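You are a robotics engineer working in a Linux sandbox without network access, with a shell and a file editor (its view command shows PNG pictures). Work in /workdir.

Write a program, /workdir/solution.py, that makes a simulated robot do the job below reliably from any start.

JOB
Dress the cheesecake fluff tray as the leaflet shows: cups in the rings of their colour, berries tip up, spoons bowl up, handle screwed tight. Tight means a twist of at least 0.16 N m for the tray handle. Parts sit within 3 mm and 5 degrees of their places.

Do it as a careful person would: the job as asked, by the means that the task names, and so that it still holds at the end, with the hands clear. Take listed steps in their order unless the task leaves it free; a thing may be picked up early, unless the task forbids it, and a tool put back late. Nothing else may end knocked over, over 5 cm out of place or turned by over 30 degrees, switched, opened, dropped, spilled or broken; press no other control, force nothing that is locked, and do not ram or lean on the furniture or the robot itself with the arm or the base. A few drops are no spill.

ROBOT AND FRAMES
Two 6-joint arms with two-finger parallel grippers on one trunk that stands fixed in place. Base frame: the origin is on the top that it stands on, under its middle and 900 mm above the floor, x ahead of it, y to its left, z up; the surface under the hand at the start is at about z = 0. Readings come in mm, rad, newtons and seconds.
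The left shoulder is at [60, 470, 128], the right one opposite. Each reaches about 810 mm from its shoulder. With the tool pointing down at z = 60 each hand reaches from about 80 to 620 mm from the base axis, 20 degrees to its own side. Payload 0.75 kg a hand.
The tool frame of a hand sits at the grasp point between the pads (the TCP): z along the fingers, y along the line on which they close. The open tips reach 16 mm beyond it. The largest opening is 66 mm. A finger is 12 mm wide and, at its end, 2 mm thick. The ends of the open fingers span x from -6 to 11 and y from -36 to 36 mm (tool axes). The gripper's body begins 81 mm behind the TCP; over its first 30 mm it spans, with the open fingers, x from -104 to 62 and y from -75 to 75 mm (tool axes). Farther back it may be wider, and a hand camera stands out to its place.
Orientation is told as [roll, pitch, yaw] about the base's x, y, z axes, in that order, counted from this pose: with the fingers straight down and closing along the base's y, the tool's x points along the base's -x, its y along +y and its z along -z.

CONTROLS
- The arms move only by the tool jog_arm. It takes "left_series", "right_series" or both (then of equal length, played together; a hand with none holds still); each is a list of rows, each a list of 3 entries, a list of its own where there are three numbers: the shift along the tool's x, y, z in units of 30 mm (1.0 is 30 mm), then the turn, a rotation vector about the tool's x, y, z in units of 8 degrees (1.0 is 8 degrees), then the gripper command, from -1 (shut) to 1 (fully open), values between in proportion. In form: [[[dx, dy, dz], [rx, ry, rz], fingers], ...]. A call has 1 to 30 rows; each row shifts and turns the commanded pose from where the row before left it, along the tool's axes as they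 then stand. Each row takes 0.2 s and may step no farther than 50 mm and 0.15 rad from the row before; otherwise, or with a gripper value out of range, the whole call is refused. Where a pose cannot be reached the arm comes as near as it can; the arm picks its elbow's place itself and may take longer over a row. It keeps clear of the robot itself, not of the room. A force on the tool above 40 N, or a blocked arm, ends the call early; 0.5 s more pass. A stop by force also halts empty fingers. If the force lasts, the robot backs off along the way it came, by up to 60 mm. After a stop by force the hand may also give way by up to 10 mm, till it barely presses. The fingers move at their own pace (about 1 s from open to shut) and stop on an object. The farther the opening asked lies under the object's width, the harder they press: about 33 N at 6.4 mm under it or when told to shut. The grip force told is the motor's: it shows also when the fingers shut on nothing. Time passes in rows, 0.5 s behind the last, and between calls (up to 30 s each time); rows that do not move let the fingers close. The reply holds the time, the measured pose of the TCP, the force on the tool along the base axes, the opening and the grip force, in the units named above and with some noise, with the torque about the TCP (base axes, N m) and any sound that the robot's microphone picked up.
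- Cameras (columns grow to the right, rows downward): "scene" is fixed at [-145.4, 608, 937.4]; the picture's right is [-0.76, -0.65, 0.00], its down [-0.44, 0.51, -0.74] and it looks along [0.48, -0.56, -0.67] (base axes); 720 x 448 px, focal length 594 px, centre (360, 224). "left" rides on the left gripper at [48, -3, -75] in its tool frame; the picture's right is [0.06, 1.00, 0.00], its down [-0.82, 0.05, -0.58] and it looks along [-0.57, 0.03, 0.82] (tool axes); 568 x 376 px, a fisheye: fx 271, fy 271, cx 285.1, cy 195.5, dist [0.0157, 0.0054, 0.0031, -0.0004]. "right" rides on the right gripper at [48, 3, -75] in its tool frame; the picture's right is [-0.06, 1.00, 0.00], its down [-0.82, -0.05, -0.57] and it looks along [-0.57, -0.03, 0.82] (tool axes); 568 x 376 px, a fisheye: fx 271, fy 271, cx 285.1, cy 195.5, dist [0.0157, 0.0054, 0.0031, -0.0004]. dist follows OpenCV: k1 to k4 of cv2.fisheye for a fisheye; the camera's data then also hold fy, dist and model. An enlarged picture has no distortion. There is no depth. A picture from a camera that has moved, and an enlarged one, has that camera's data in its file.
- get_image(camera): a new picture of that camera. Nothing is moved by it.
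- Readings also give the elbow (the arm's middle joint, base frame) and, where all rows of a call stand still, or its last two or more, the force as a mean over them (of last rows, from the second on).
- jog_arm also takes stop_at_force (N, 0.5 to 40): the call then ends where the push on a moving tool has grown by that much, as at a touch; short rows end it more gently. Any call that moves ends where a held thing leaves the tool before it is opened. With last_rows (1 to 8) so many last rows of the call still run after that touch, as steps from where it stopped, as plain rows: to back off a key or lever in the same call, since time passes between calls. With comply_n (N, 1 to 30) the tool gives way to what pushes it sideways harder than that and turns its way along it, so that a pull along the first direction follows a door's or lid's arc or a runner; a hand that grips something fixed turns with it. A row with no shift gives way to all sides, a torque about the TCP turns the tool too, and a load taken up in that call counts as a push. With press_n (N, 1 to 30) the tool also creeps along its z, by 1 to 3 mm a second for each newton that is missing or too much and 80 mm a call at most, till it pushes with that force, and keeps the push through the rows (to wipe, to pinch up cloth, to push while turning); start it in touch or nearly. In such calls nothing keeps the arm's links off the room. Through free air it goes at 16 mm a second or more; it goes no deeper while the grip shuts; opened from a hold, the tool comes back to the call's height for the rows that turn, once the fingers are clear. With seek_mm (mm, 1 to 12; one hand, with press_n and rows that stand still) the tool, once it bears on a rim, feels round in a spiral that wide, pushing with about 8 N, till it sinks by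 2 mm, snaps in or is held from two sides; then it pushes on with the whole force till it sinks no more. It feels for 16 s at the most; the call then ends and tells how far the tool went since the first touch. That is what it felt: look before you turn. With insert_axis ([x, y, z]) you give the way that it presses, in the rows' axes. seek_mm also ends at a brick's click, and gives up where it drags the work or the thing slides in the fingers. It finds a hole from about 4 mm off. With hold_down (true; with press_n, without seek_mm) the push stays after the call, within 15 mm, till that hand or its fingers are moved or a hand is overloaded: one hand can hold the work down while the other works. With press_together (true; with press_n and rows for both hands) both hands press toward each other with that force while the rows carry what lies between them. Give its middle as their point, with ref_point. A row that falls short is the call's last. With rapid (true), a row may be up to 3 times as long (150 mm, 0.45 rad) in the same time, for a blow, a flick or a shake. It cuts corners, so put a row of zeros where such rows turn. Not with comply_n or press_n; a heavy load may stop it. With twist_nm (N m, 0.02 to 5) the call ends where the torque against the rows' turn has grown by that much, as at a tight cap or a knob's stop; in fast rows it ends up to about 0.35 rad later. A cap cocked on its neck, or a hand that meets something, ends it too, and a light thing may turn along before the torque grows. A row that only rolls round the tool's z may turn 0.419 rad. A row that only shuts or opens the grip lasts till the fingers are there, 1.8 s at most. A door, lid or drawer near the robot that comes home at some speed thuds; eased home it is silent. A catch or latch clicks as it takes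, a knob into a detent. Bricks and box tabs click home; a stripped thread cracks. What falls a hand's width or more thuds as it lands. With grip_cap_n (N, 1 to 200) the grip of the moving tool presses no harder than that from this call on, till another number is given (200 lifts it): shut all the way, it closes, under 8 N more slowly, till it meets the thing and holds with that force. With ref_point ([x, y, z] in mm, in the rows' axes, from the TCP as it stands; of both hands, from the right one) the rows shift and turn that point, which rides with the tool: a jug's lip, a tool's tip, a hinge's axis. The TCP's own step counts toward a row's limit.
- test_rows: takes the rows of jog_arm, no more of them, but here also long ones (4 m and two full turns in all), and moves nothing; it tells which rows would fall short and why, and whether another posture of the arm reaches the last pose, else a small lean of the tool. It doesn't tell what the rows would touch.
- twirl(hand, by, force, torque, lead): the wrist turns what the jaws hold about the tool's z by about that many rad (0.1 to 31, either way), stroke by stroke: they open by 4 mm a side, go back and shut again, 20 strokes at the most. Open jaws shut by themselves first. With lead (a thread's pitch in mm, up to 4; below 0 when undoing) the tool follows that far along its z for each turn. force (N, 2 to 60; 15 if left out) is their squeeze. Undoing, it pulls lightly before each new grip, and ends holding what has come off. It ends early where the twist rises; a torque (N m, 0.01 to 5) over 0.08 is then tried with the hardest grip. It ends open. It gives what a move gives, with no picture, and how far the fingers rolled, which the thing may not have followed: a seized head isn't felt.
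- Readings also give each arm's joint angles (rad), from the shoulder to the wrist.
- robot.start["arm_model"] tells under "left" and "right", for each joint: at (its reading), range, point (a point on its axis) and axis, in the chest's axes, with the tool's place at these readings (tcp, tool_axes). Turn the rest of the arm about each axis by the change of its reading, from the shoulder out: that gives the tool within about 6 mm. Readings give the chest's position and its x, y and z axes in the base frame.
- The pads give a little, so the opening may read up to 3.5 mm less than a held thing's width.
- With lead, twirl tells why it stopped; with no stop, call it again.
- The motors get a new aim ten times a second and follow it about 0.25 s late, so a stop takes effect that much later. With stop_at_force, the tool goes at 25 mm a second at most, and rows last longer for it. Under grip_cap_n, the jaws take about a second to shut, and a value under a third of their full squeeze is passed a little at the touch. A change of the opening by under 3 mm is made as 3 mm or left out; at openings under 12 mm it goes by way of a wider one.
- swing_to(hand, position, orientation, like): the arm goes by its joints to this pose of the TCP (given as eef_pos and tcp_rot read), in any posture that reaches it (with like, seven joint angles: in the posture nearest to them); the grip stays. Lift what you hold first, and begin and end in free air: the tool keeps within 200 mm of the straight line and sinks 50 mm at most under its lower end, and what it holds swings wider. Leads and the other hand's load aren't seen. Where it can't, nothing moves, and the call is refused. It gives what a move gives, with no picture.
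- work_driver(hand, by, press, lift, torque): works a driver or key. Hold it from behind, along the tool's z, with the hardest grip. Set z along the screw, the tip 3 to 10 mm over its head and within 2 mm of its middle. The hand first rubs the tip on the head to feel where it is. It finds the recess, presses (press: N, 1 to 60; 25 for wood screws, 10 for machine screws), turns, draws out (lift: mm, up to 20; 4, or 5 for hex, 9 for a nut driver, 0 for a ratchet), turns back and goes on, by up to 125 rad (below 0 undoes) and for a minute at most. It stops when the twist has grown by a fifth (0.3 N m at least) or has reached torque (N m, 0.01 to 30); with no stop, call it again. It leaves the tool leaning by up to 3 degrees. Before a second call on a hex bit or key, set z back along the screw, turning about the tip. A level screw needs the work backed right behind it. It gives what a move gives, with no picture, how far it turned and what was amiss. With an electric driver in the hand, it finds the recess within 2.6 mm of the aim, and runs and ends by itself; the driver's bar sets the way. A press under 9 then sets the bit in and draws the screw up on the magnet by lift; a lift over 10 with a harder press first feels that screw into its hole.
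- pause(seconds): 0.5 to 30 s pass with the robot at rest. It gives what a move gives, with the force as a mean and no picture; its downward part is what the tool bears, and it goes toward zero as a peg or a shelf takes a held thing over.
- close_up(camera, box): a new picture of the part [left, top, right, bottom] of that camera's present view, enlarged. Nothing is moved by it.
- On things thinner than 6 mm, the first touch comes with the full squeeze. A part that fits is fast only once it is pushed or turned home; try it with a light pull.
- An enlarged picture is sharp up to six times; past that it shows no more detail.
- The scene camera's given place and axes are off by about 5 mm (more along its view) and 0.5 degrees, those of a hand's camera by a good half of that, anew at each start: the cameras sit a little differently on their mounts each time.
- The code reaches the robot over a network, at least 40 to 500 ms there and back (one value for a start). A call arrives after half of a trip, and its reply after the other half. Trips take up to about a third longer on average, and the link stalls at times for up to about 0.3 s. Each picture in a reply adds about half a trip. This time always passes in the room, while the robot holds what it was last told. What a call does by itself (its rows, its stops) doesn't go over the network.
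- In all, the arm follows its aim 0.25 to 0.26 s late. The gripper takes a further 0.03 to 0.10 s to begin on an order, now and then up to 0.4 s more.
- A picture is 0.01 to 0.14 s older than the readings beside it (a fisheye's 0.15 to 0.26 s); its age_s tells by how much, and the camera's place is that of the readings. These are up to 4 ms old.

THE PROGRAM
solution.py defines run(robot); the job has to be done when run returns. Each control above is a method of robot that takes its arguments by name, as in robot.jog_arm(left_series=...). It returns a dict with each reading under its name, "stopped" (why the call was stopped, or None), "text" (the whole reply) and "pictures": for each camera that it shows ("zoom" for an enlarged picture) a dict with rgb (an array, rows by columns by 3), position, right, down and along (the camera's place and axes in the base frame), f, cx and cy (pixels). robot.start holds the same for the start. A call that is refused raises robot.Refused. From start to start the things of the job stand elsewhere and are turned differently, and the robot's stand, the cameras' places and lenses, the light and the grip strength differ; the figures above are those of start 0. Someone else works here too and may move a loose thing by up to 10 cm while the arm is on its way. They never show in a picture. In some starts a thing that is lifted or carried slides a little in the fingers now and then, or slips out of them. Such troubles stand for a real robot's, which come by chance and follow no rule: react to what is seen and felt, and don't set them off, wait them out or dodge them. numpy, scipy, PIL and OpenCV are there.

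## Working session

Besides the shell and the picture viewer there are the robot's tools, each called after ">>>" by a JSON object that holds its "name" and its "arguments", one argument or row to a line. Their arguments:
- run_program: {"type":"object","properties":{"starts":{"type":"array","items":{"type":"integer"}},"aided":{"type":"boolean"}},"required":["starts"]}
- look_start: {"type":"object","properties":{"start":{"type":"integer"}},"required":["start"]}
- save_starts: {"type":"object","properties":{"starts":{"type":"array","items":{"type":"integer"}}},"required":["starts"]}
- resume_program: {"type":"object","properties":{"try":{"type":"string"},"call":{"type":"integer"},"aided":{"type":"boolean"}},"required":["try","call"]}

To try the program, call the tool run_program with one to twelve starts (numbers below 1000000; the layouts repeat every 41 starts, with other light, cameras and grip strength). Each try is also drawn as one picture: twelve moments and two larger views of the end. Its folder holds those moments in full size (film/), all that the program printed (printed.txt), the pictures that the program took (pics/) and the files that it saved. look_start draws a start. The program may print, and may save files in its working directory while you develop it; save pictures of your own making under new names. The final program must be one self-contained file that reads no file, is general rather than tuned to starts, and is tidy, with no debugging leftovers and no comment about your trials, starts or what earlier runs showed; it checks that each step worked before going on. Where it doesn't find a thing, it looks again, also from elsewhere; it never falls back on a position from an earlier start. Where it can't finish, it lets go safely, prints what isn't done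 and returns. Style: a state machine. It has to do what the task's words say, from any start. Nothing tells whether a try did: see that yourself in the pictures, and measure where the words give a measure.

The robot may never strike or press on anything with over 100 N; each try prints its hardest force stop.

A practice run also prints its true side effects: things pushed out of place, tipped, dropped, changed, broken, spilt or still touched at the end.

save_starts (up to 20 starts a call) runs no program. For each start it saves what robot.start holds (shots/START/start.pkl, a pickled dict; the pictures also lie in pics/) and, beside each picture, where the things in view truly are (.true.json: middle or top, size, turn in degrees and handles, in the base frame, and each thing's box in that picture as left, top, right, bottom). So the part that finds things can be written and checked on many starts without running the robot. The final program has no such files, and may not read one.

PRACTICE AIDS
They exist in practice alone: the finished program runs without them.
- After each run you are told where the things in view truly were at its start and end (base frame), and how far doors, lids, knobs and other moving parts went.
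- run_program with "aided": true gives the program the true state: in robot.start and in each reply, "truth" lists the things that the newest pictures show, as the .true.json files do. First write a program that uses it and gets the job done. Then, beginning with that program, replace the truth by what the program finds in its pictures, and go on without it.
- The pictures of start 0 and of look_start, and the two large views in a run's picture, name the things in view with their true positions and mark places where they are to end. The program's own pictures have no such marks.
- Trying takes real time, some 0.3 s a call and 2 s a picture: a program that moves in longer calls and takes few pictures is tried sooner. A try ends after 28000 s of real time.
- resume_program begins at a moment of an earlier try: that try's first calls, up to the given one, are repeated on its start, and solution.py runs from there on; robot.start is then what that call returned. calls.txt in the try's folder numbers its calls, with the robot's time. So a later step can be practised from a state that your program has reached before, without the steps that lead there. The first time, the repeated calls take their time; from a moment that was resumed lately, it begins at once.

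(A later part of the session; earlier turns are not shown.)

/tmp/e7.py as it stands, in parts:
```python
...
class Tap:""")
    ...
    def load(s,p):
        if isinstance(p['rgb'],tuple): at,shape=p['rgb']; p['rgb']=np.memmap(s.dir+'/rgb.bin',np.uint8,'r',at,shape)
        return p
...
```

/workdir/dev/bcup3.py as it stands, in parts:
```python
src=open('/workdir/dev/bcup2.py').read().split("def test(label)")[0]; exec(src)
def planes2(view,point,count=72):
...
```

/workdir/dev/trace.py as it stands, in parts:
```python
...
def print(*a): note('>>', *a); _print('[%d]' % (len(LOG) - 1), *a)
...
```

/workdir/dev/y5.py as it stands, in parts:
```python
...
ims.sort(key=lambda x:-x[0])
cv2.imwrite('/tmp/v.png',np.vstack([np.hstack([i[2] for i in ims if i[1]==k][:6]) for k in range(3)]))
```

```bash
cd /workdir && ls runs/038_start37 runs/038_start37/film; cat runs/038_start37/printed.txt; sed -n 1,383p src/60_parts.py | sed -n 1,215p
```

```text
runs/038_start37:
calls.txt
film
film.png
pics
printed.txt
solution.py

runs/038_start37/film:
00_0s.png
01_55s.png
02_149s.png
03_247s.png
04_384s.png
05_584s.png
06_809s.png
07_1050s.png
08_1324s.png
09_1655s.png
10_2046s.png
11_2402s.png
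In lower: the spoon does not go into its seat.
In lower: the spoon does not go into its seat.
The spoon sits 3.5 mm off.
The spoon sits 5.4 mm off.
The spoon sits 6.0 mm off.
The spoon sits 5.9 mm off.
In lower: the berry does not go into its seat.
The vanilla cup sits 3.9 mm off.
The berry sits 2.6 mm off.
The berry sits 3.2 mm off.
The berry sits 2.7 mm off.
The berry sits 2.3 mm off.
In search: the left arm was short of its aim.
The spoon sits 4.2 mm off.
The berry sits 2.6 mm off.
The berry sits 3.4 mm off.
The berry sits 2.0 mm off.
The berry sits 3.8 mm off.
The berry sits 2.1 mm off.
Not done: vanilla cup.
# ---------------------------------------------------------------- the parts and their places

FLAVOURS = {"vanilla": (0.04, 0.14), "strawberry": (0.38, -0.04), "cocoa": (0.36, 0.28)}   # log R/G, log G/B
FLUFF = np.vstack([radius * around(16) for radius in (8, 14, 20)]) + UP * 62               # points of a cup's top
FALLEN = np.radians(25)                                                                    # a part's lean


def tint(views, points):
    """The middling hue that pictures show at these points, as log R/G and log G/B."""
    colours = [np.full((1, 3), 255.0)]
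    for view in views:
        pixels, shown = in_sight(view, points)
        colours.append(view.colours(pixels)[shown])
    colours = np.vstack(colours)
    peak = colours.max(1)
    colours = colours[np.argsort(peak)[:max(8, np.sum(peak < 250))]] + 8
    return np.median(np.log(colours[:, :2] / colours[:, 1:]), 0)


def flavours(tints):
    """The flavour of each of up to six tints, two of each at the most."""
    names = [name for name in FLAVOURS for _ in range(2)]
    cost = [[np.sum((hue - FLAVOURS[name]) ** 2) for name in names] for hue in tints]
    return [names[column] for column in linear_sum_assignment(np.reshape(cost, (-1, 6)))[1]]


class Part:
    """A loose thing of the job: where it is believed to be, and how its kind is handled.

    Lengths are in mm. pinch is the height over its foot at which the fingertips take it, waist
    the same when it has fallen over, and tilts are the hand's leans in degrees, the best first.
    openings are those of the fingers on their way in and out, the second for tight places. hover
    is how far back and up from the part the hand waits and looks. The part is aimed from the
    heights over and low above its seat, lowered through those of descent and let go at depth. sure
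    is the score of a fit that counts.
    """

    stand = None        # the shape that it comes standing in
    stands_alone = True
    azimuths = np.radians(np.arange(0, 360, 10))
    rises, fallen_rises = (0,), (0, 3, 6)       # how much higher it may be taken for want of room
    fallen_slides = (0,)                        # and how far from its waist
    skews = (0, 180)    # the hand's azimuths from the axis of a fallen one, in degrees
    standing_tilts = (-80, 80)  # the hand's leans at which it can stand a fallen one up
    force = 200
    lag = 3.5           # how far it may trail on its way down before it counts as blocked
    probe = 1.5         # how far to one side it is then tried
    slide = (1.0, 0.6, 4.0), (0.008, 0.025, 0.0)    # how far it may sit off in the fingers: along, across, up
    play = (2.0, 2.0, 0.5), (0.015, 0.015, 0.0)     # and in its seat

    def __init__(self, arm, pose):
        self.arm, self.pose, self.opening = arm, pose, self.openings[0]
        self.flavour = self.seat = None
        self.lost, self.searches, self.attempts = False, 0, 0

    @property
    def middle(self):
        return apply(self.pose, UP * self.shape.height / 2)

    @property
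    def tipped(self):
        return lean(self.pose) > FALLEN

    def spheres(self):
        """Spheres that cover the part and what it may slide by, in its own frame."""
        levels = zip(self.shape.radii[::2], self.shape.heights[::2])
        return np.array([[*(radius * spoke + height * UP), 2.0] for radius, height in [(8, -3), *levels]
                         for spoke in around(4 if radius < 8 else 10)])

    def grasps(self):
        """(penalty, tool pose) for the ways in which the hand can take the part."""
        if not self.tipped:
            return [(2.0 * rank + rise, self.pose @ hand_at(UP * (self.pinch + rise), azimuth, np.radians(tilt)))
                    for rank, tilt in enumerate(self.tilts) for azimuth in self.azimuths for rise in self.rises]
        axis = bearing(self.pose[:3, 2])
        skews = [skew for skew in np.radians(self.skews)
                 if np.ptp(self.shape.corners(self.pose) @ heading(axis + skew + np.pi / 2)) < self.opening - 5]
        return [(0.03 * abs(tilt) + 0.8 * rise + 5 * abs(np.sin(skew)) + 0.25 * abs(slide),
                 hand_at(apply(self.pose, UP * (self.waist + slide)) + UP * rise, axis + skew, np.radians(tilt)))
                for slide in self.fallen_slides for skew in skews for rise in self.fallen_rises
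                for tilt in (-42, -36, -28, -14, 0, 14, 28, 40, 48, 54, 60)]

    def can_be_stood(self, tool):
        """Whether a hand that takes the part like this could hold it about upright."""
        grasp = invert(self.pose) @ tool
        tilt = np.degrees(np.arctan2(-grasp[2, 0], -grasp[2, 2]))
        return not self.tipped or abs(grasp[2, 1]) < 0.15 and self.standing_tilts[0] < tilt < self.standing_tilts[1]

    def regrasps(self):
        """Tool poses on the fallen part, in its frame, with which it is easily stood up."""
        waist, axis = apply(self.pose, UP * self.waist) + UP * self.fallen_rises[-1], bearing(self.pose[:3, 2])
        tools = [hand_at(waist, axis + skew, tilt) for skew, tilt in np.radians([(180, 48), (180, 60), (0, -36)])]
        return [invert(self.pose) @ tool for tool in tools if self.can_be_stood(tool)]

    def way_in(self, tool):
        """The poses by which the open hand comes down to a pose round the part."""
        back, up = (0, 55) if self.tipped else self.hover
        return [shifted(tool, UP * up - back * facing(tool)), shifted(tool, UP * 0.7 * up), tool]

    def rests(self, place):
        """The poses in which the part may come to rest in its seat."""
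        return [place]

    def offset(self, pose, place):
        """How far, in plan, the part's middle at a pose is from where it should be."""
        return (apply(pose, UP * self.shape.height / 2) - place[:3, 3]) * [1, 1, 0]


class Cup(Part):
    name, count, shape, sure = "cup", 6, CUP, 0.43
    pinch, waist, tilts = 47.0, 42.0, (33, 38, 28, 43, 22, 12, 0, -12)
    openings, widths = (FULL_OPENING, 62.0), (50, 60)
    hover, lift, over, low, descent, depth = (20, 53), 20, 42, 14, [3.5], -1.5
    tolerance = 3.2


class Spoon(Part):
    name, count, shape, sure = "spoon", 6, SPOON, 0.34
    pinch, waist, tilts = 63.0, 63.0, (48, 53, 43, 57, 37, 31)
    openings, widths = (30.0, 25.5), (0.3, 9)
    hover, lift, over, low, descent, depth = (35, 20), 42, 46, 33, [22, 17, 11, 5], -3.0
    stand, stands_alone, azimuths, rises = TUBE, False, np.radians([90, 270]), (0, 7)
    fallen_rises, standing_tilts, lag, probe, tolerance = (5, 6.5, 8), (-66, 0), 5.5, 2.0, 2.0
    play = 0.4, (0.012, 0.012, 0.0)

    @property
    def slide(self):
        """One that is taken standing is seen edge on, which shows only how it sits across the fingers."""
        return ((0.5, 0.6, 4.0), (0.008, 0.008, 0.0)) if self.tipped else ((0.1, 0.6, 0.3), (0.008, 0.001, 0.0))

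    def offset(self, pose, place):
        """The sleeve leaves a spoon room to be off only across its blade."""
        return place[:3, 0] * (super().offset(pose, place) @ place[:3, 0])

    def rests(self, place):
        pivot = upright(place) @ frame(UP * 13)
        return [pivot @ frame([0, 0, 0], rot(np.radians([along, across, 0]))) @ frame(-UP * 13)
                for along in (-2.3, 0, 2.3) for across in range(-8, 9, 2)]


class Berry(Part):
    name, count, shape, sure = "berry", 6, BERRY, 0.5
    pinch, waist, tilts = 14.0, BERRY_WAIST, (24, 31, 38, 17, 44, 50, 8, 0, -10)
    openings, widths = (40.0, 34.0), (20, 35)
    hover, lift, over, low, descent, depth = (4, 48), 20, 26, 10, [3], 0.0
    skews, force, probe, tolerance, close_tolerance = range(0, 360, 20), 6.3, 0.0, 4.5, 1.4
    slide = (0.5, 0.6, 4.0), (0.005, 0.005, 0.0)


class Handle(Part):
    name, count, shape, sure = "handle", 1, HANDLE, 0.45
    pinch, knob, waist, tilts = 124.0, 122.0, 98.0, (26, 30, 22, 34, 40)
    openings, widths = (44.0, 38.0), (7, 33)
    hover, lift, over, low, descent, depth = (15, 50), 30, 24, 13, [3], -1.0
    stands_alone, standing_tilts, fallen_slides, tolerance = False, (-66, 0), (0, 27, -30, -60), 4.0
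    slide = (1.0, 0.6, 4.0), (0.008, 0.012, 0.0)
    play = (0.5, 0.5, 4.0), (0.03, 0.03, 0.0)


class Seat:
    """A place on the tray for one part, as the point where its foot goes in the tray's frame."""

    def __init__(self, kind, place, flavour=None, rests_on=None):
        self.kind, self.place, self.flavour, self.rests_on = kind, place, flavour, rests_on
        self.part, self.done = None, False
        self.blocked = 0            # how often the part would not go in
        self.bias = np.zeros(3)     # how far to aim off, going by how its part came to rest before
        self.offset = None          # how far off its part stands, if a slight shift will put that right
        self.examined = False       # whether its part was seen from close by to stand
        self.put = None             # where the arm took the part to be as it let go, tray frame, and its grasp

    def __str__(self):
        return " ".join(filter(None, [self.flavour, self.kind.name]))

    def take(self, part):
        self.part, part.seat = part, self

    def mark(self, offset, tolerance, exact=True):
        """Notes how far off its part stands; exact tells that shifting it back by that much would put it right."""
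        self.done = np.linalg.norm(offset) < tolerance
        self.offset = offset if exact and self.put and self.part.stands_alone and not self.done else None
        if not self.done:
            print("The %s sits %.1f mm off." % (self, np.linalg.norm(offset)))

    def vacate(self):
        self.part.seat = None
        self.part = self.offset = self.put = None
        self.done = self.examined = False


def posts(shape, pose):
    """Upright posts (x, y, radius, top) that hold a shape, each for one length of it."""
    points = shape.corners(pose)
    pieces = 4 if shape is BERRY else 1 + int(shape.height * np.sin(lean(pose)) / max(12, shape.radius))
    found = []
    for piece in np.array_split(points[np.argsort(points @ pose[:3, 2])], pieces):
        centre = (piece.min(0) + piece.max(0))[:2] / 2
        found.append([*centre, np.linalg.norm(piece[:, :2] - centre, axis=1).max(), piece[:, 2].max()])
    return found


def distinct(found, kind):
    """Of entries (score, pose, ...) for a kind of part, the best at each place, the best first."""
    best = []
    for entry in sorted(found, key=lambda entry: -entry[0]):
        if all(span(entry[1][:3, 3], other[1][:3, 3]) > 1.7 * kind.shape.radius for other in best):
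            best.append(entry)
    return best


class Table:
    """What is known of the board, the tray, its seats, the parts and the stands they came in."""

    WELL = 9.0          # depth of a ring's well
    THREAD = 9.0        # height over the deck at which the handle rests before it is screwed down
```

View /workdir/runs/038_start37/film.png

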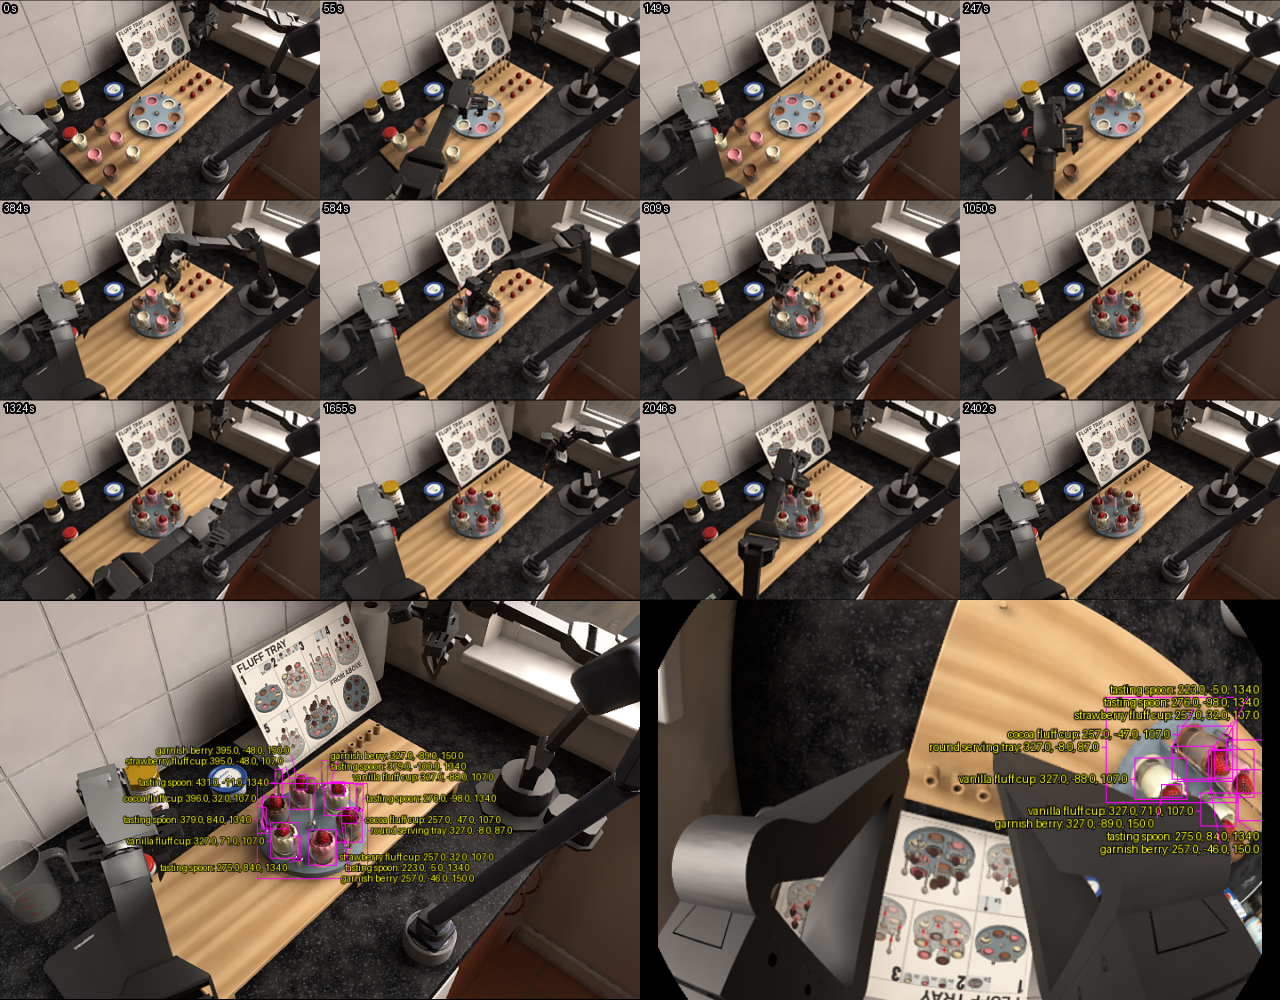

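```bash
cd /workdir && sed -n 215,383p src/60_parts.py; head -3 runs/038_start37/calls.txt; ls runs/038_start37/pics | wc -l; ls runs/038_start37/pics | tail -4; cat runs/038_start37/pics/$(ls runs/038_start37/pics | tail -2 | head -1)
```

```text
    THREAD = 9.0        # height over the deck at which the handle rests before it is screwed down
    BOSS = 3.0          # and after
    LEAN = 0.04         # a spoon stands firmest with an edge against its sleeve

    def __init__(self, tray, views):
        self.tray, self.parts, self.stands = tray, [], []
        self.board, self.board_size = find_board(views, tray)
        rings = flavours([tint(views, apply(tray, well + 26 * around(24))) for well in WELLS])
        cups = [Seat(Cup, well - UP * self.WELL, flavour) for well, flavour in zip(WELLS, rings)]
        self.seats = (cups + [Seat(Spoon, sleeve + UP * 0.5) for sleeve in SLEEVES]
                      + [Seat(Berry, cup.place + UP * DISH, rests_on=cup) for cup in cups]
                      + [Seat(Handle, UP * self.THREAD)])

    def spot(self, seat):
        """Where a seat's part is to stand; a berry goes between the middles of its ring and of its cup."""
        spot, under = apply(self.tray, seat.place), seat.rests_on
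        return spot + (under.part.pose[:3, 3] - spot) * [0.3, 0.3, 0] if under and under.done else spot

    def on_tray(self, point):
        return span(point, self.tray[:3, 3]) < TRAY_RADIUS

    def on_board(self, point, margin):
        return np.all(np.abs(apply(invert(self.board), point)[..., :2]) < self.board_size - margin, -1)

    def ground(self, point):
        """The height of the deck, the board or the counter under a point; the lower one near the board's edge."""
        return DECK if self.on_tray(point) else BOARD if self.on_board(point, 30) else 0.0

    def seated(self, seat, like):
        """The due pose in a seat that is most like another; a spoon's blade lies along the vanilla rings' line."""
        pose = upright(frame(self.spot(seat), like[:3, :3]))
        if seat.kind is not Spoon:
            return pose
        vanilla = next(ring for ring in self.seats if ring.flavour == "vanilla")
        line = unit(self.tray[:3, :3] @ vanilla.place * [1, 1, 0])
        pose = spun(pose, wrap(2 * (bearing(line) - bearing(pose[:3, 1]))) / 2)
        return nudge(pose, np.r_[0, 0, 0, self.LEAN * np.cross(UP, line)])

    def screwed_down(self):
        seat = self.seats[-1]
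        return seat.done and seat.part.pose[2, 3] < DECK + (self.THREAD + self.BOSS) / 2

    def move_tray(self, tray):
        for part in self.parts:
            if part.seat:
                part.pose = tray @ invert(self.tray) @ part.pose
        self.tray = tray

    def things(self, *without):
        """The shapes of the stands and the parts, but for these."""
        return self.stands + [(part.shape, part.pose) for part in self.parts if part not in without and not part.lost]

    def solids(self, *without):
        return fittings(self.tray) + self.things(*without)

    def posts(self, *without):
        return np.vstack([posts(*solid) for solid in self.solids(*without)])

    def room(self, *without, spheres=()):
        """What the arms have to keep clear of, but for these parts. They go below the board only for a part there."""
        if all(part.lost or part.middle[2] > BOARD - 10 for part in self.parts):
            return Room(BOARD, self.posts(*without), spheres)
        return Room(0.0, self.posts(*without), spheres, (self.board, self.board_size))

    def sight_tray(self, view, spot, *without, held=(), cups=True):
        """How the tray lies round a spot as one picture shows it: the move from where it is believed, or None."""
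        filled = [seat.part for seat in self.seats[:6] if cups and seat.done and seat.part not in without]
        near, far = [], self.things(*without, *filled) + list(held)
        for shape, pose in fittings(self.tray) + [(CUP, cup.pose) for cup in filled]:
            (near if shape is PLATE or span(pose[:3, 3], spot) < 115 else far).append((shape, pose))
        for spread in (2.0, 7.0):
            fit = Fit(view, near, frame(spot), covariance([spread, spread, 1.5], 0.0025 * spread), far)
            if fit.score > 0.38:
                return fit.pose @ frame(-spot)
        return None

    def is_free(self, pose, shape):
        """Whether a shape at this pose can be there, for all that is known."""
        core = apply(pose, (shape.mesh * [0.6, 0.6, 0.8] + UP * 0.1 * shape.height)[::2].reshape(-1, 3))
        sunken = core[:, 2].min() < self.ground(core.mean(0)) - self.WELL - 2
        return not sunken and not any(other.holds(apply(invert(place), core + UP * (CUP.height - DISH))).any()
                                      for other, place in self.things() if shape is not SPOON or other is not TUBE)

    def at_rest(self, shape, pose):
        """A pose that was seen, trued up if the shape stands or lies on something level."""
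        levels, middle = np.array([0.0, BOARD, DECK, DECK - self.WELL + DISH]), apply(pose, UP * shape.height / 2)
        if lean(pose) < np.radians(30 if shape is BERRY else 4):
            pose = upright(pose)
        elif shape.flat and np.abs(middle[2] - levels).min() < 5:
            pose = shape.resting(on_side(bearing(pose[:3, 2])), middle)
        gaps = levels - shape.corners(pose)[:, 2].min()
        gap = gaps[np.abs(gaps).argmin()]
        return shifted(pose, UP * gap * (-(5 if shape.flat else 3.5) < gap < 7))

    def is_open(self, seat, part):
        """Whether a seat waits for this part, with nothing else lying in it."""
        strays = [other for other in self.parts if other is not part and not (other.seat or other.lost)]
        return (not seat.done and seat.kind is type(part) and seat.flavour == part.flavour
                and (seat.part is part or not (seat.part or part.seat))
                and (seat.rests_on is None or seat.rests_on.done)
                and all(span(other.middle, self.spot(seat)) > part.shape.radius + 8 for other in strays))

    def free_places(self, part, *arms):
        """A few places on the board with room round them, handy to these arms."""
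        places = apply(self.board, lattice([0, 0], self.board_size, 25.0, [0.0]).reshape(-1, 3))
        others = self.posts(part)
        room = (cdist(places[:, :2], others[:, :2]) - others[:, 2]).min(1)
        reach = cdist(places[:, :2], [arm.chain.shoulder[:2] for arm in arms]).max(1)
        rating = np.minimum(room, 75) - 0.2 * np.abs(reach - 350) - 2 * np.maximum(reach - 630, 0)
        usable = self.on_board(places, 55) & (room > part.shape.radius + 22)
        best = []
        for place in places[usable][np.argsort(-rating[usable])]:
            if all(span(place, other) > 45 for other in best):
                best.append(place)
        return best[:7]

    def rate(self, kind, views, poses, tipped=False, stand=False):
        """(score, pose) for those of these rough poses that suit the pictures and are free, the best first."""
        shapes, others, found = [kind.shape] + [kind.stand] * stand, self.solids(), []
        doubt = covariance(2.5, 0.12) if tipped else covariance([3, 3, 0.5], [0.005, 0.005, 0.25 * kind.shape.flat])
        for pose in poses:
            if self.is_free(pose, kind.shape):
                middle = frame(apply(pose, UP * kind.shape.height / 2 * tipped))
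                seen, score, _ = observe(views, [(shape, pose) for shape in shapes], middle, doubt, others)
                pose = seen @ invert(middle) @ pose
                if kind is Spoon and lean(pose) > FALLEN:   # any straight edge looks like its stem
                    bowl = frame(apply(pose, UP * BOWL.heights.mean()))
                    score = min(score, observe(views, [(BOWL, pose)], bowl, covariance(1.0, 0.05), others)[1])
                found.append((score, pose if tipped else upright(pose)))
        return distinct(found, kind)

    def leaning(self, part, views):
        """The pose of a flat part that stands in a stand, with the lean along its blade that the pictures show."""
        doubt = covariance(0.3, [0.03, 0.005, 0.0], part.pose[:3, :3])
        seen = observe(views, [(part.shape, part.pose)], part.pose, doubt, self.solids(part), (1.3, 0.003))[0]
        angle = np.clip(rotvec(part.pose[:3, :3].T @ seen[:3, :3])[0], -self.LEAN, self.LEAN)
        return part.pose @ frame(UP * 13, rot([angle, 0.0, 0.0])) @ frame(-UP * 13)

    def find_standing(self, kind, views, centre, reach):
        """(score, pose) of what the pictures show of this kind standing at the height of centre, the best first."""
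        poses = scan_standing(views, [kind.stand or kind.shape], frame(centre), reach, self.solids(), 40)
        poses = [pose for pose in poses if self.on_board(pose[:3, 3], 16)
                 and span(pose[:3, 3], self.tray[:3, 3]) > TRAY_RADIUS + 0.6 * kind.shape.radius
                 and self.is_free(pose, kind.shape)][:12]
        poses = [spun(pose, yaw) for pose in poses for yaw in np.radians([0, 60, 120] if kind.shape.flat else [0])]
        if kind is Cup:
            poses = [pose for pose in poses
                     if cdist([tint(views, apply(pose, FLUFF))], list(FLAVOURS.values())).min() < 0.3]
        return self.rate(kind, views, poses, stand=kind.stand is not None)

    def find_anywhere(self, part, views, centre, reach):
        """(score, pose) of what may be a lost part round a centre, standing or not, the best first."""
        kind = type(part)
        if kind is Berry:
            known = [other.middle for other in self.parts if isinstance(other, Berry) and not other.lost]
            poses = [lie_of_berry(views, point, self.solids()) for point in scan_red(views, centre, reach, known)]
            return self.rate(kind, views, poses, tipped=True)
        found = self.find_standing(kind, views, np.r_[centre[:2], BOARD], reach)
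        poses = [self.seated(seat, np.eye(4)) for seat in self.seats if seat.kind is kind and not seat.part]
        for level in (0.0, BOARD, DECK, DECK + CUP.height - self.WELL):
            for pose in scan_lying(views, kind.shape, np.r_[centre[:2], level], reach):
                middle = apply(pose, UP * kind.shape.height / 2)
                on_level = self.on_board(middle, 12) if level else not self.on_board(middle, -12)
                if on_level and self.on_tray(middle) == (level > BOARD) and middle[0] < BACK_WALL - 30:
                    poses.append(pose)
        if kind is Cup:
            poses += scan_standing(views, [CUP], frame(self.tray[:3, 3]), TRAY_RADIUS, self.solids(), 4)
        return sorted(found + self.rate(kind, views, poses + [part.pose], tipped=True), key=lambda entry: -entry[0])

1 2.0 s jog_arm
2 5.2 s jog_arm
3 5.3 s get_image
1306
997_zoom.json
997_zoom.png
999_zoom.json
999_zoom.png
{"position": [440.7, 141.2, 320.0], "right": [0.9992, -0.0156, 0.0376], "down": [-0.0405, -0.4813, 0.8756], "along": [0.0045, -0.8764, -0.4816], "f": 728.3, "cx": 295.0, "cy": 647.3, "age_s": 0.187}
```

```bash
cd /workdir && cat > dev/u1.py <<'E'
import sys,glob,json,os,re,numpy as np,cv2
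def pics(run):
    d='runs/%s/'%run
    calls=[l.split() for l in open(d+'calls.txt')]
    P=sorted(glob.glob(d+'pics/*.png'),key=lambda f:int(os.path.basename(f).split('_')[0]))[3:]
    C=[c for c in calls if c[3] in('get_image','close_up')]
    return [(int(c[0]),float(c[1]),p) for c,p in zip(C,P)],len(C),len(P)
if __name__=='__main__':
    L,a,b=pics(sys.argv[1]); t0,t1=float(sys.argv[2]),float(sys.argv[3]); print(a,b)
    last=None
    for n,t,p in L:
        if t0<=t<=t1:
            j=json.load(open(p[:-4]+'.json')); pos=np.round(j['position']).astype(int).tolist()
            if pos!=last: print(n,int(t),os.path.basename(p)[:-4],pos,end=' | ')
            last=pos
E
python3 dev/u1.py 038_start37 1030 1700
```

```text
650 650
756 1032 806_left [294, 64, 311] | 759 1035 809_left [304, 172, 308] | 769 1054 820_zoom [325, -89, 319] | 771 1056 822_zoom [257, -48, 320] | 773 1059 824_zoom [396, -46, 319] | 776 1067 827_zoom [244, 19, 319] | 778 1070 829_zoom [375, 32, 320] | 781 1072 832_zoom [318, 63, 319] | 785 1082 836_right [227, -80, 237] | 795 1100 846_right [241, -102, 330] | 797 1102 848_right [291, -132, 337] | 799 1105 851_right [335, -166, 330] | 802 1114 854_left [152, -40, 281] | 804 1117 856_left [250, 37, 300] | 807 1120 859_left [373, 56, 281] | 808 1120 860_left [373, 56, 282] | 811 1149 863_zoom [228, -94, 276] | 813 1152 865_zoom [315, -98, 299] | 815 1155 867_zoom [341, -179, 276] | 818 1164 871_zoom [184, -63, 246] | 820 1167 873_zoom [269, 1, 266] | 822 1170 875_zoom [363, 26, 248] | 825 1179 878_right [218, -36, 317] | 827 1182 880_right [282, -80, 328] | 829 1184 882_right [354, -114, 318] | 832 1193 885_left [210, 13, 316] | 834 1195 887_left [276, 54, 326] | 837 1198 890_left [348, 84, 318] | 842 1219 895_right [242, -257, 330] | 844 1222 897_right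 [304, -281, 343] | 846 1225 899_right [311, -348, 331] | 848 1247 902_zoom [111, -320, 176] | 850 1281 904_right [86, -49, 328] | 852 1284 906_right [143, -57, 336] | 854 1287 908_right [197, -73, 329] | 857 1296 911_left [77, 28, 326] | 859 1299 913_left [133, 34, 333] | 861 1302 915_left [189, 48, 330] | 865 1331 920_right [76, -294, 331] | 867 1334 922_right [141, -285, 343] | 869 1337 924_right [179, -341, 331] | 871 1355 926_zoom [228, -359, 228] | 873 1359 928_zoom [298, -440, 212] | 875 1362 930_zoom [254, -514, 187] | 877 1367 932_zoom [253, -372, 190] | 879 1370 934_zoom [308, -438, 216] | 881 1373 936_zoom [265, -511, 190] | 884 1379 939_left [241, 235, 333] | 886 1382 941_left [306, 258, 340] | 888 1385 943_left [318, 324, 330] | 890 1401 946_left [75, 276, 329] | 892 1404 948_left [141, 265, 338] | 894 1407 950_left [184, 318, 329] | 896 1425 952_zoom [172, 364, 192] | 898 1428 954_zoom [234, 428, 212] | 900 1432 956_zoom [202, 510, 191] | 902 1437 958_zoom [166, 363, 192] | 904 1440 960_zoom [231, 424, 211] | 906 1443 962_zoom [200, 506, 191] | 909 1450 965_right [240, -102, 329] | 911 1453 967_right [290, -132, 337] | 913 1456 969_right [334, -167, 330] | 916 1464 972_left [152, -40, 283] | 918 1467 974_left [250, 37, 296] | 920 1470 976_left [373, 57, 282] | 925 1496 982_zoom [228, -94, 272] | 927 1499 984_zoom [315, -98, 297] | 929 1502 986_zoom [341, -179, 273] | 932 1511 989_zoom [183, -61, 246] | 934 1514 991_zoom [269, 2, 264] | 936 1517 993_zoom [362, 28, 245] | 938 1522 995_zoom [296, 27, 307] | 940 1525 997_zoom [362, 110, 324] | 942 1528 999_zoom [441, 141, 320] | 954 1550 1011_right [280, -125, 257] | 966 1566 1023_right [365, -124, 259] | 967 1566 1024_zoom [365, -124, 260] | 979 1584 1037_right [201, -26, 261] | 982 1587 1040_right [255, -53,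 312] | 984 1591 1042_right [300, -92, 312] | 986 1594 1044_right [310, -197, 306] | 987 1595 1045_zoom [310, -198, 306] | 995 1603 1053_left [246, 29, 310] | 997 1607 1055_left [294, 64, 311] | 1000 1610 1058_left [305, 174, 307] | 1011 1626 1069_zoom [254, -50, 319] | 1013 1628 1071_zoom [394, -48, 318] | 1016 1636 1074_zoom [245, 22, 320] | 1018 1639 1076_zoom [374, 33, 318] | 1022 1641 1080_zoom [319, 64, 318] | 1025 1647 1083_right [157, -401, 406] | 1028 1651 1086_zoom [145, -411, 300] | 1039 1668 1098_zoom [278, -71, 296] | 1042 1671 1101_zoom [284, -71, 284] | 1052 1683 1111_right [277, -83, 323] | 1056 1686 1115_right [274, -85, 322] | 1058 1693 1117_right [249, -8, 271] | 1060 1698 1119_right [358, -79, 273] | 
```

```bash
cd /workdir && cat > /tmp/m.py <<'E'
import cv2, numpy as np, glob,sys
d='runs/%s/pics/'%sys.argv[1]
ims=[]
for f in sys.argv[2:]:
    p=glob.glob(d+f+'_*.png')[0]; im=cv2.imread(p); h,w=im.shape[:2]; im=cv2.resize(im,(int(w*300/h),300)); c=np.zeros((300,454,3),np.uint8); c[:,:im.shape[1]]=im[:,:454]; cv2.putText(c,f,(5,25),0,0.7,(0,255,255),2); ims.append(c)
while len(ims)%4: ims.append(ims[0]*0)
cv2.imwrite('/tmp/v.png',np.vstack([np.hstack(ims[i:i+4]) for i in range(0,len(ims),4)]))
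E
python3 /tmp/m.py 038_start37 806 820 836 846 848 863 865 982; sed -n 783,796p runs/038_start37/calls.txt | tr '\n' ';'; sed -n 845,851p runs/038_start37/calls.txt | tr '\n' ';'
```

```text
783 1078.7 s jog_arm;784 1082.8 s jog_arm;785 1082.8 s get_image;786 1083.0 s get_image;787 1086.2 s jog_arm;788 1087.6 s jog_arm;789 1089.0 s jog_arm;790 1093.3 s jog_arm;791 1094.3 s jog_arm;792 1095.7 s jog_arm;793 1098.1 s jog_arm;794 1100.0 s jog_arm;795 1100.0 s get_image;796 1102.8 s jog_arm;845 1225.2 s jog_arm;846 1225.2 s get_image;847 1247.0 s jog_arm;848 1247.1 s close_up;849 1281.3 s jog_arm;850 1281.4 s get_image;851 1284.1 s jog_arm;
```

View /tmp/v.png

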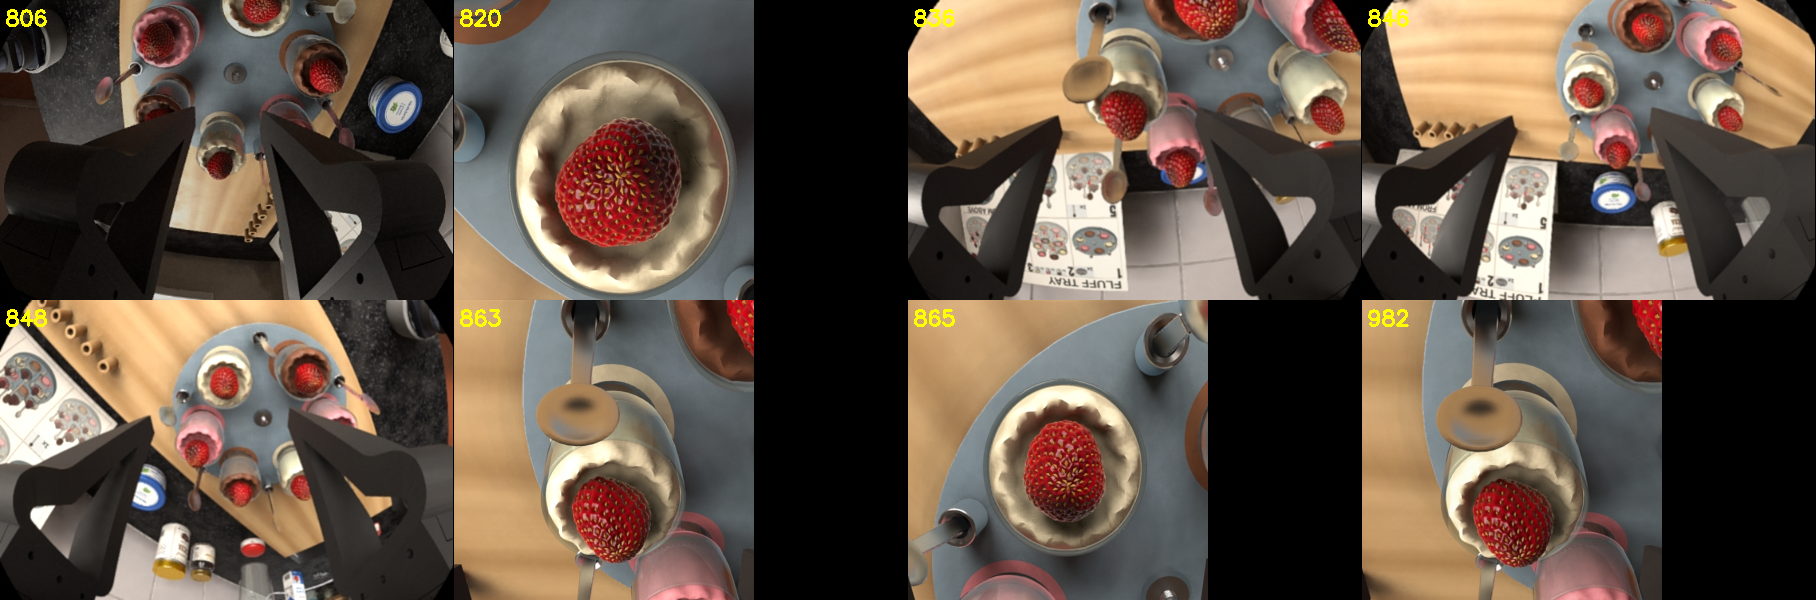

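```bash
cd /workdir && cat > dev/u2.py <<'E'
import sys; sys.path.insert(0,'/workdir/dev')
from u1 import *
rows=[]
for run in sys.argv[1:]:
    L,_,_=pics(run); got=[]
    for n,t,p in L[::-1]:
        j=json.load(open(p[:-4]+'.json'))
        if 'zoom' in p and j['position'][2]>300 and j['along'][2]<-0.9:
            pos=np.array(j['position']); al=np.array(j['along']); im=cv2.imread(p); h,w=im.shape[:2]
            d=al+np.array(j['right'])*(w/2-j['cx'])/j['f']+np.array(j['down'])*(h/2-j['cy'])/j['f']
            q=pos+d*(140-pos[2])/d[2]
            if d[2]/np.linalg.norm(d)<-0.85 and all(np.linalg.norm(q-g[0])>30 for g in got): got.append((q,im,n))
        if len(got)==6: break
    ims=[cv2.resize(im,(170,170)) for q,im,n in got]
    for im,(q,_,n) in zip(ims,got): cv2.putText(im,'%s:%d'%(run.split('start')[1],n),(2,12),0,.45,(0,255,255),1)
    while len(ims)<6: ims.append(np.zeros((170,170,3),np.uint8))
    rows.append(np.hstack(ims))
while len(rows)%2: rows.append(rows[0]*0)
cv2.imwrite('/tmp/v.png',np.vstack([np.hstack(rows[i:i+2]) for i in range(0,len(rows),2)]))
E
python3 dev/u2.py 038_start3{1,2,3,4,5,6,7,8,9} 038_start40
cat > dev/u3.py <<'E'
import sys,glob,cv2,numpy as np
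ims=[]
for run in sys.argv[1:]:
    im=cv2.imread(sorted(glob.glob('runs/%s/film/*.png'%run))[-1]); h,w=im.shape[:2]
    im=cv2.resize(im[int(h*.25):int(h*.85),int(w*.3):int(w*.7)],(400,375),interpolation=cv2.INTER_CUBIC); cv2.putText(im,run.split('start')[1],(4,22),0,.8,(0,255,255),2); ims.append(im)
n=(len(ims)+1)//2
while len(ims)%n: ims.append(ims[0]*0)
cv2.imwrite('/tmp/w.png',np.vstack([np.hstack(ims[i:i+n]) for i in range(0,len(ims),n)]))
E
python3 dev/u3.py 038_start3{1,2,3,4,5,6,7,8,9} 038_start40
```

```text
(no output)
```

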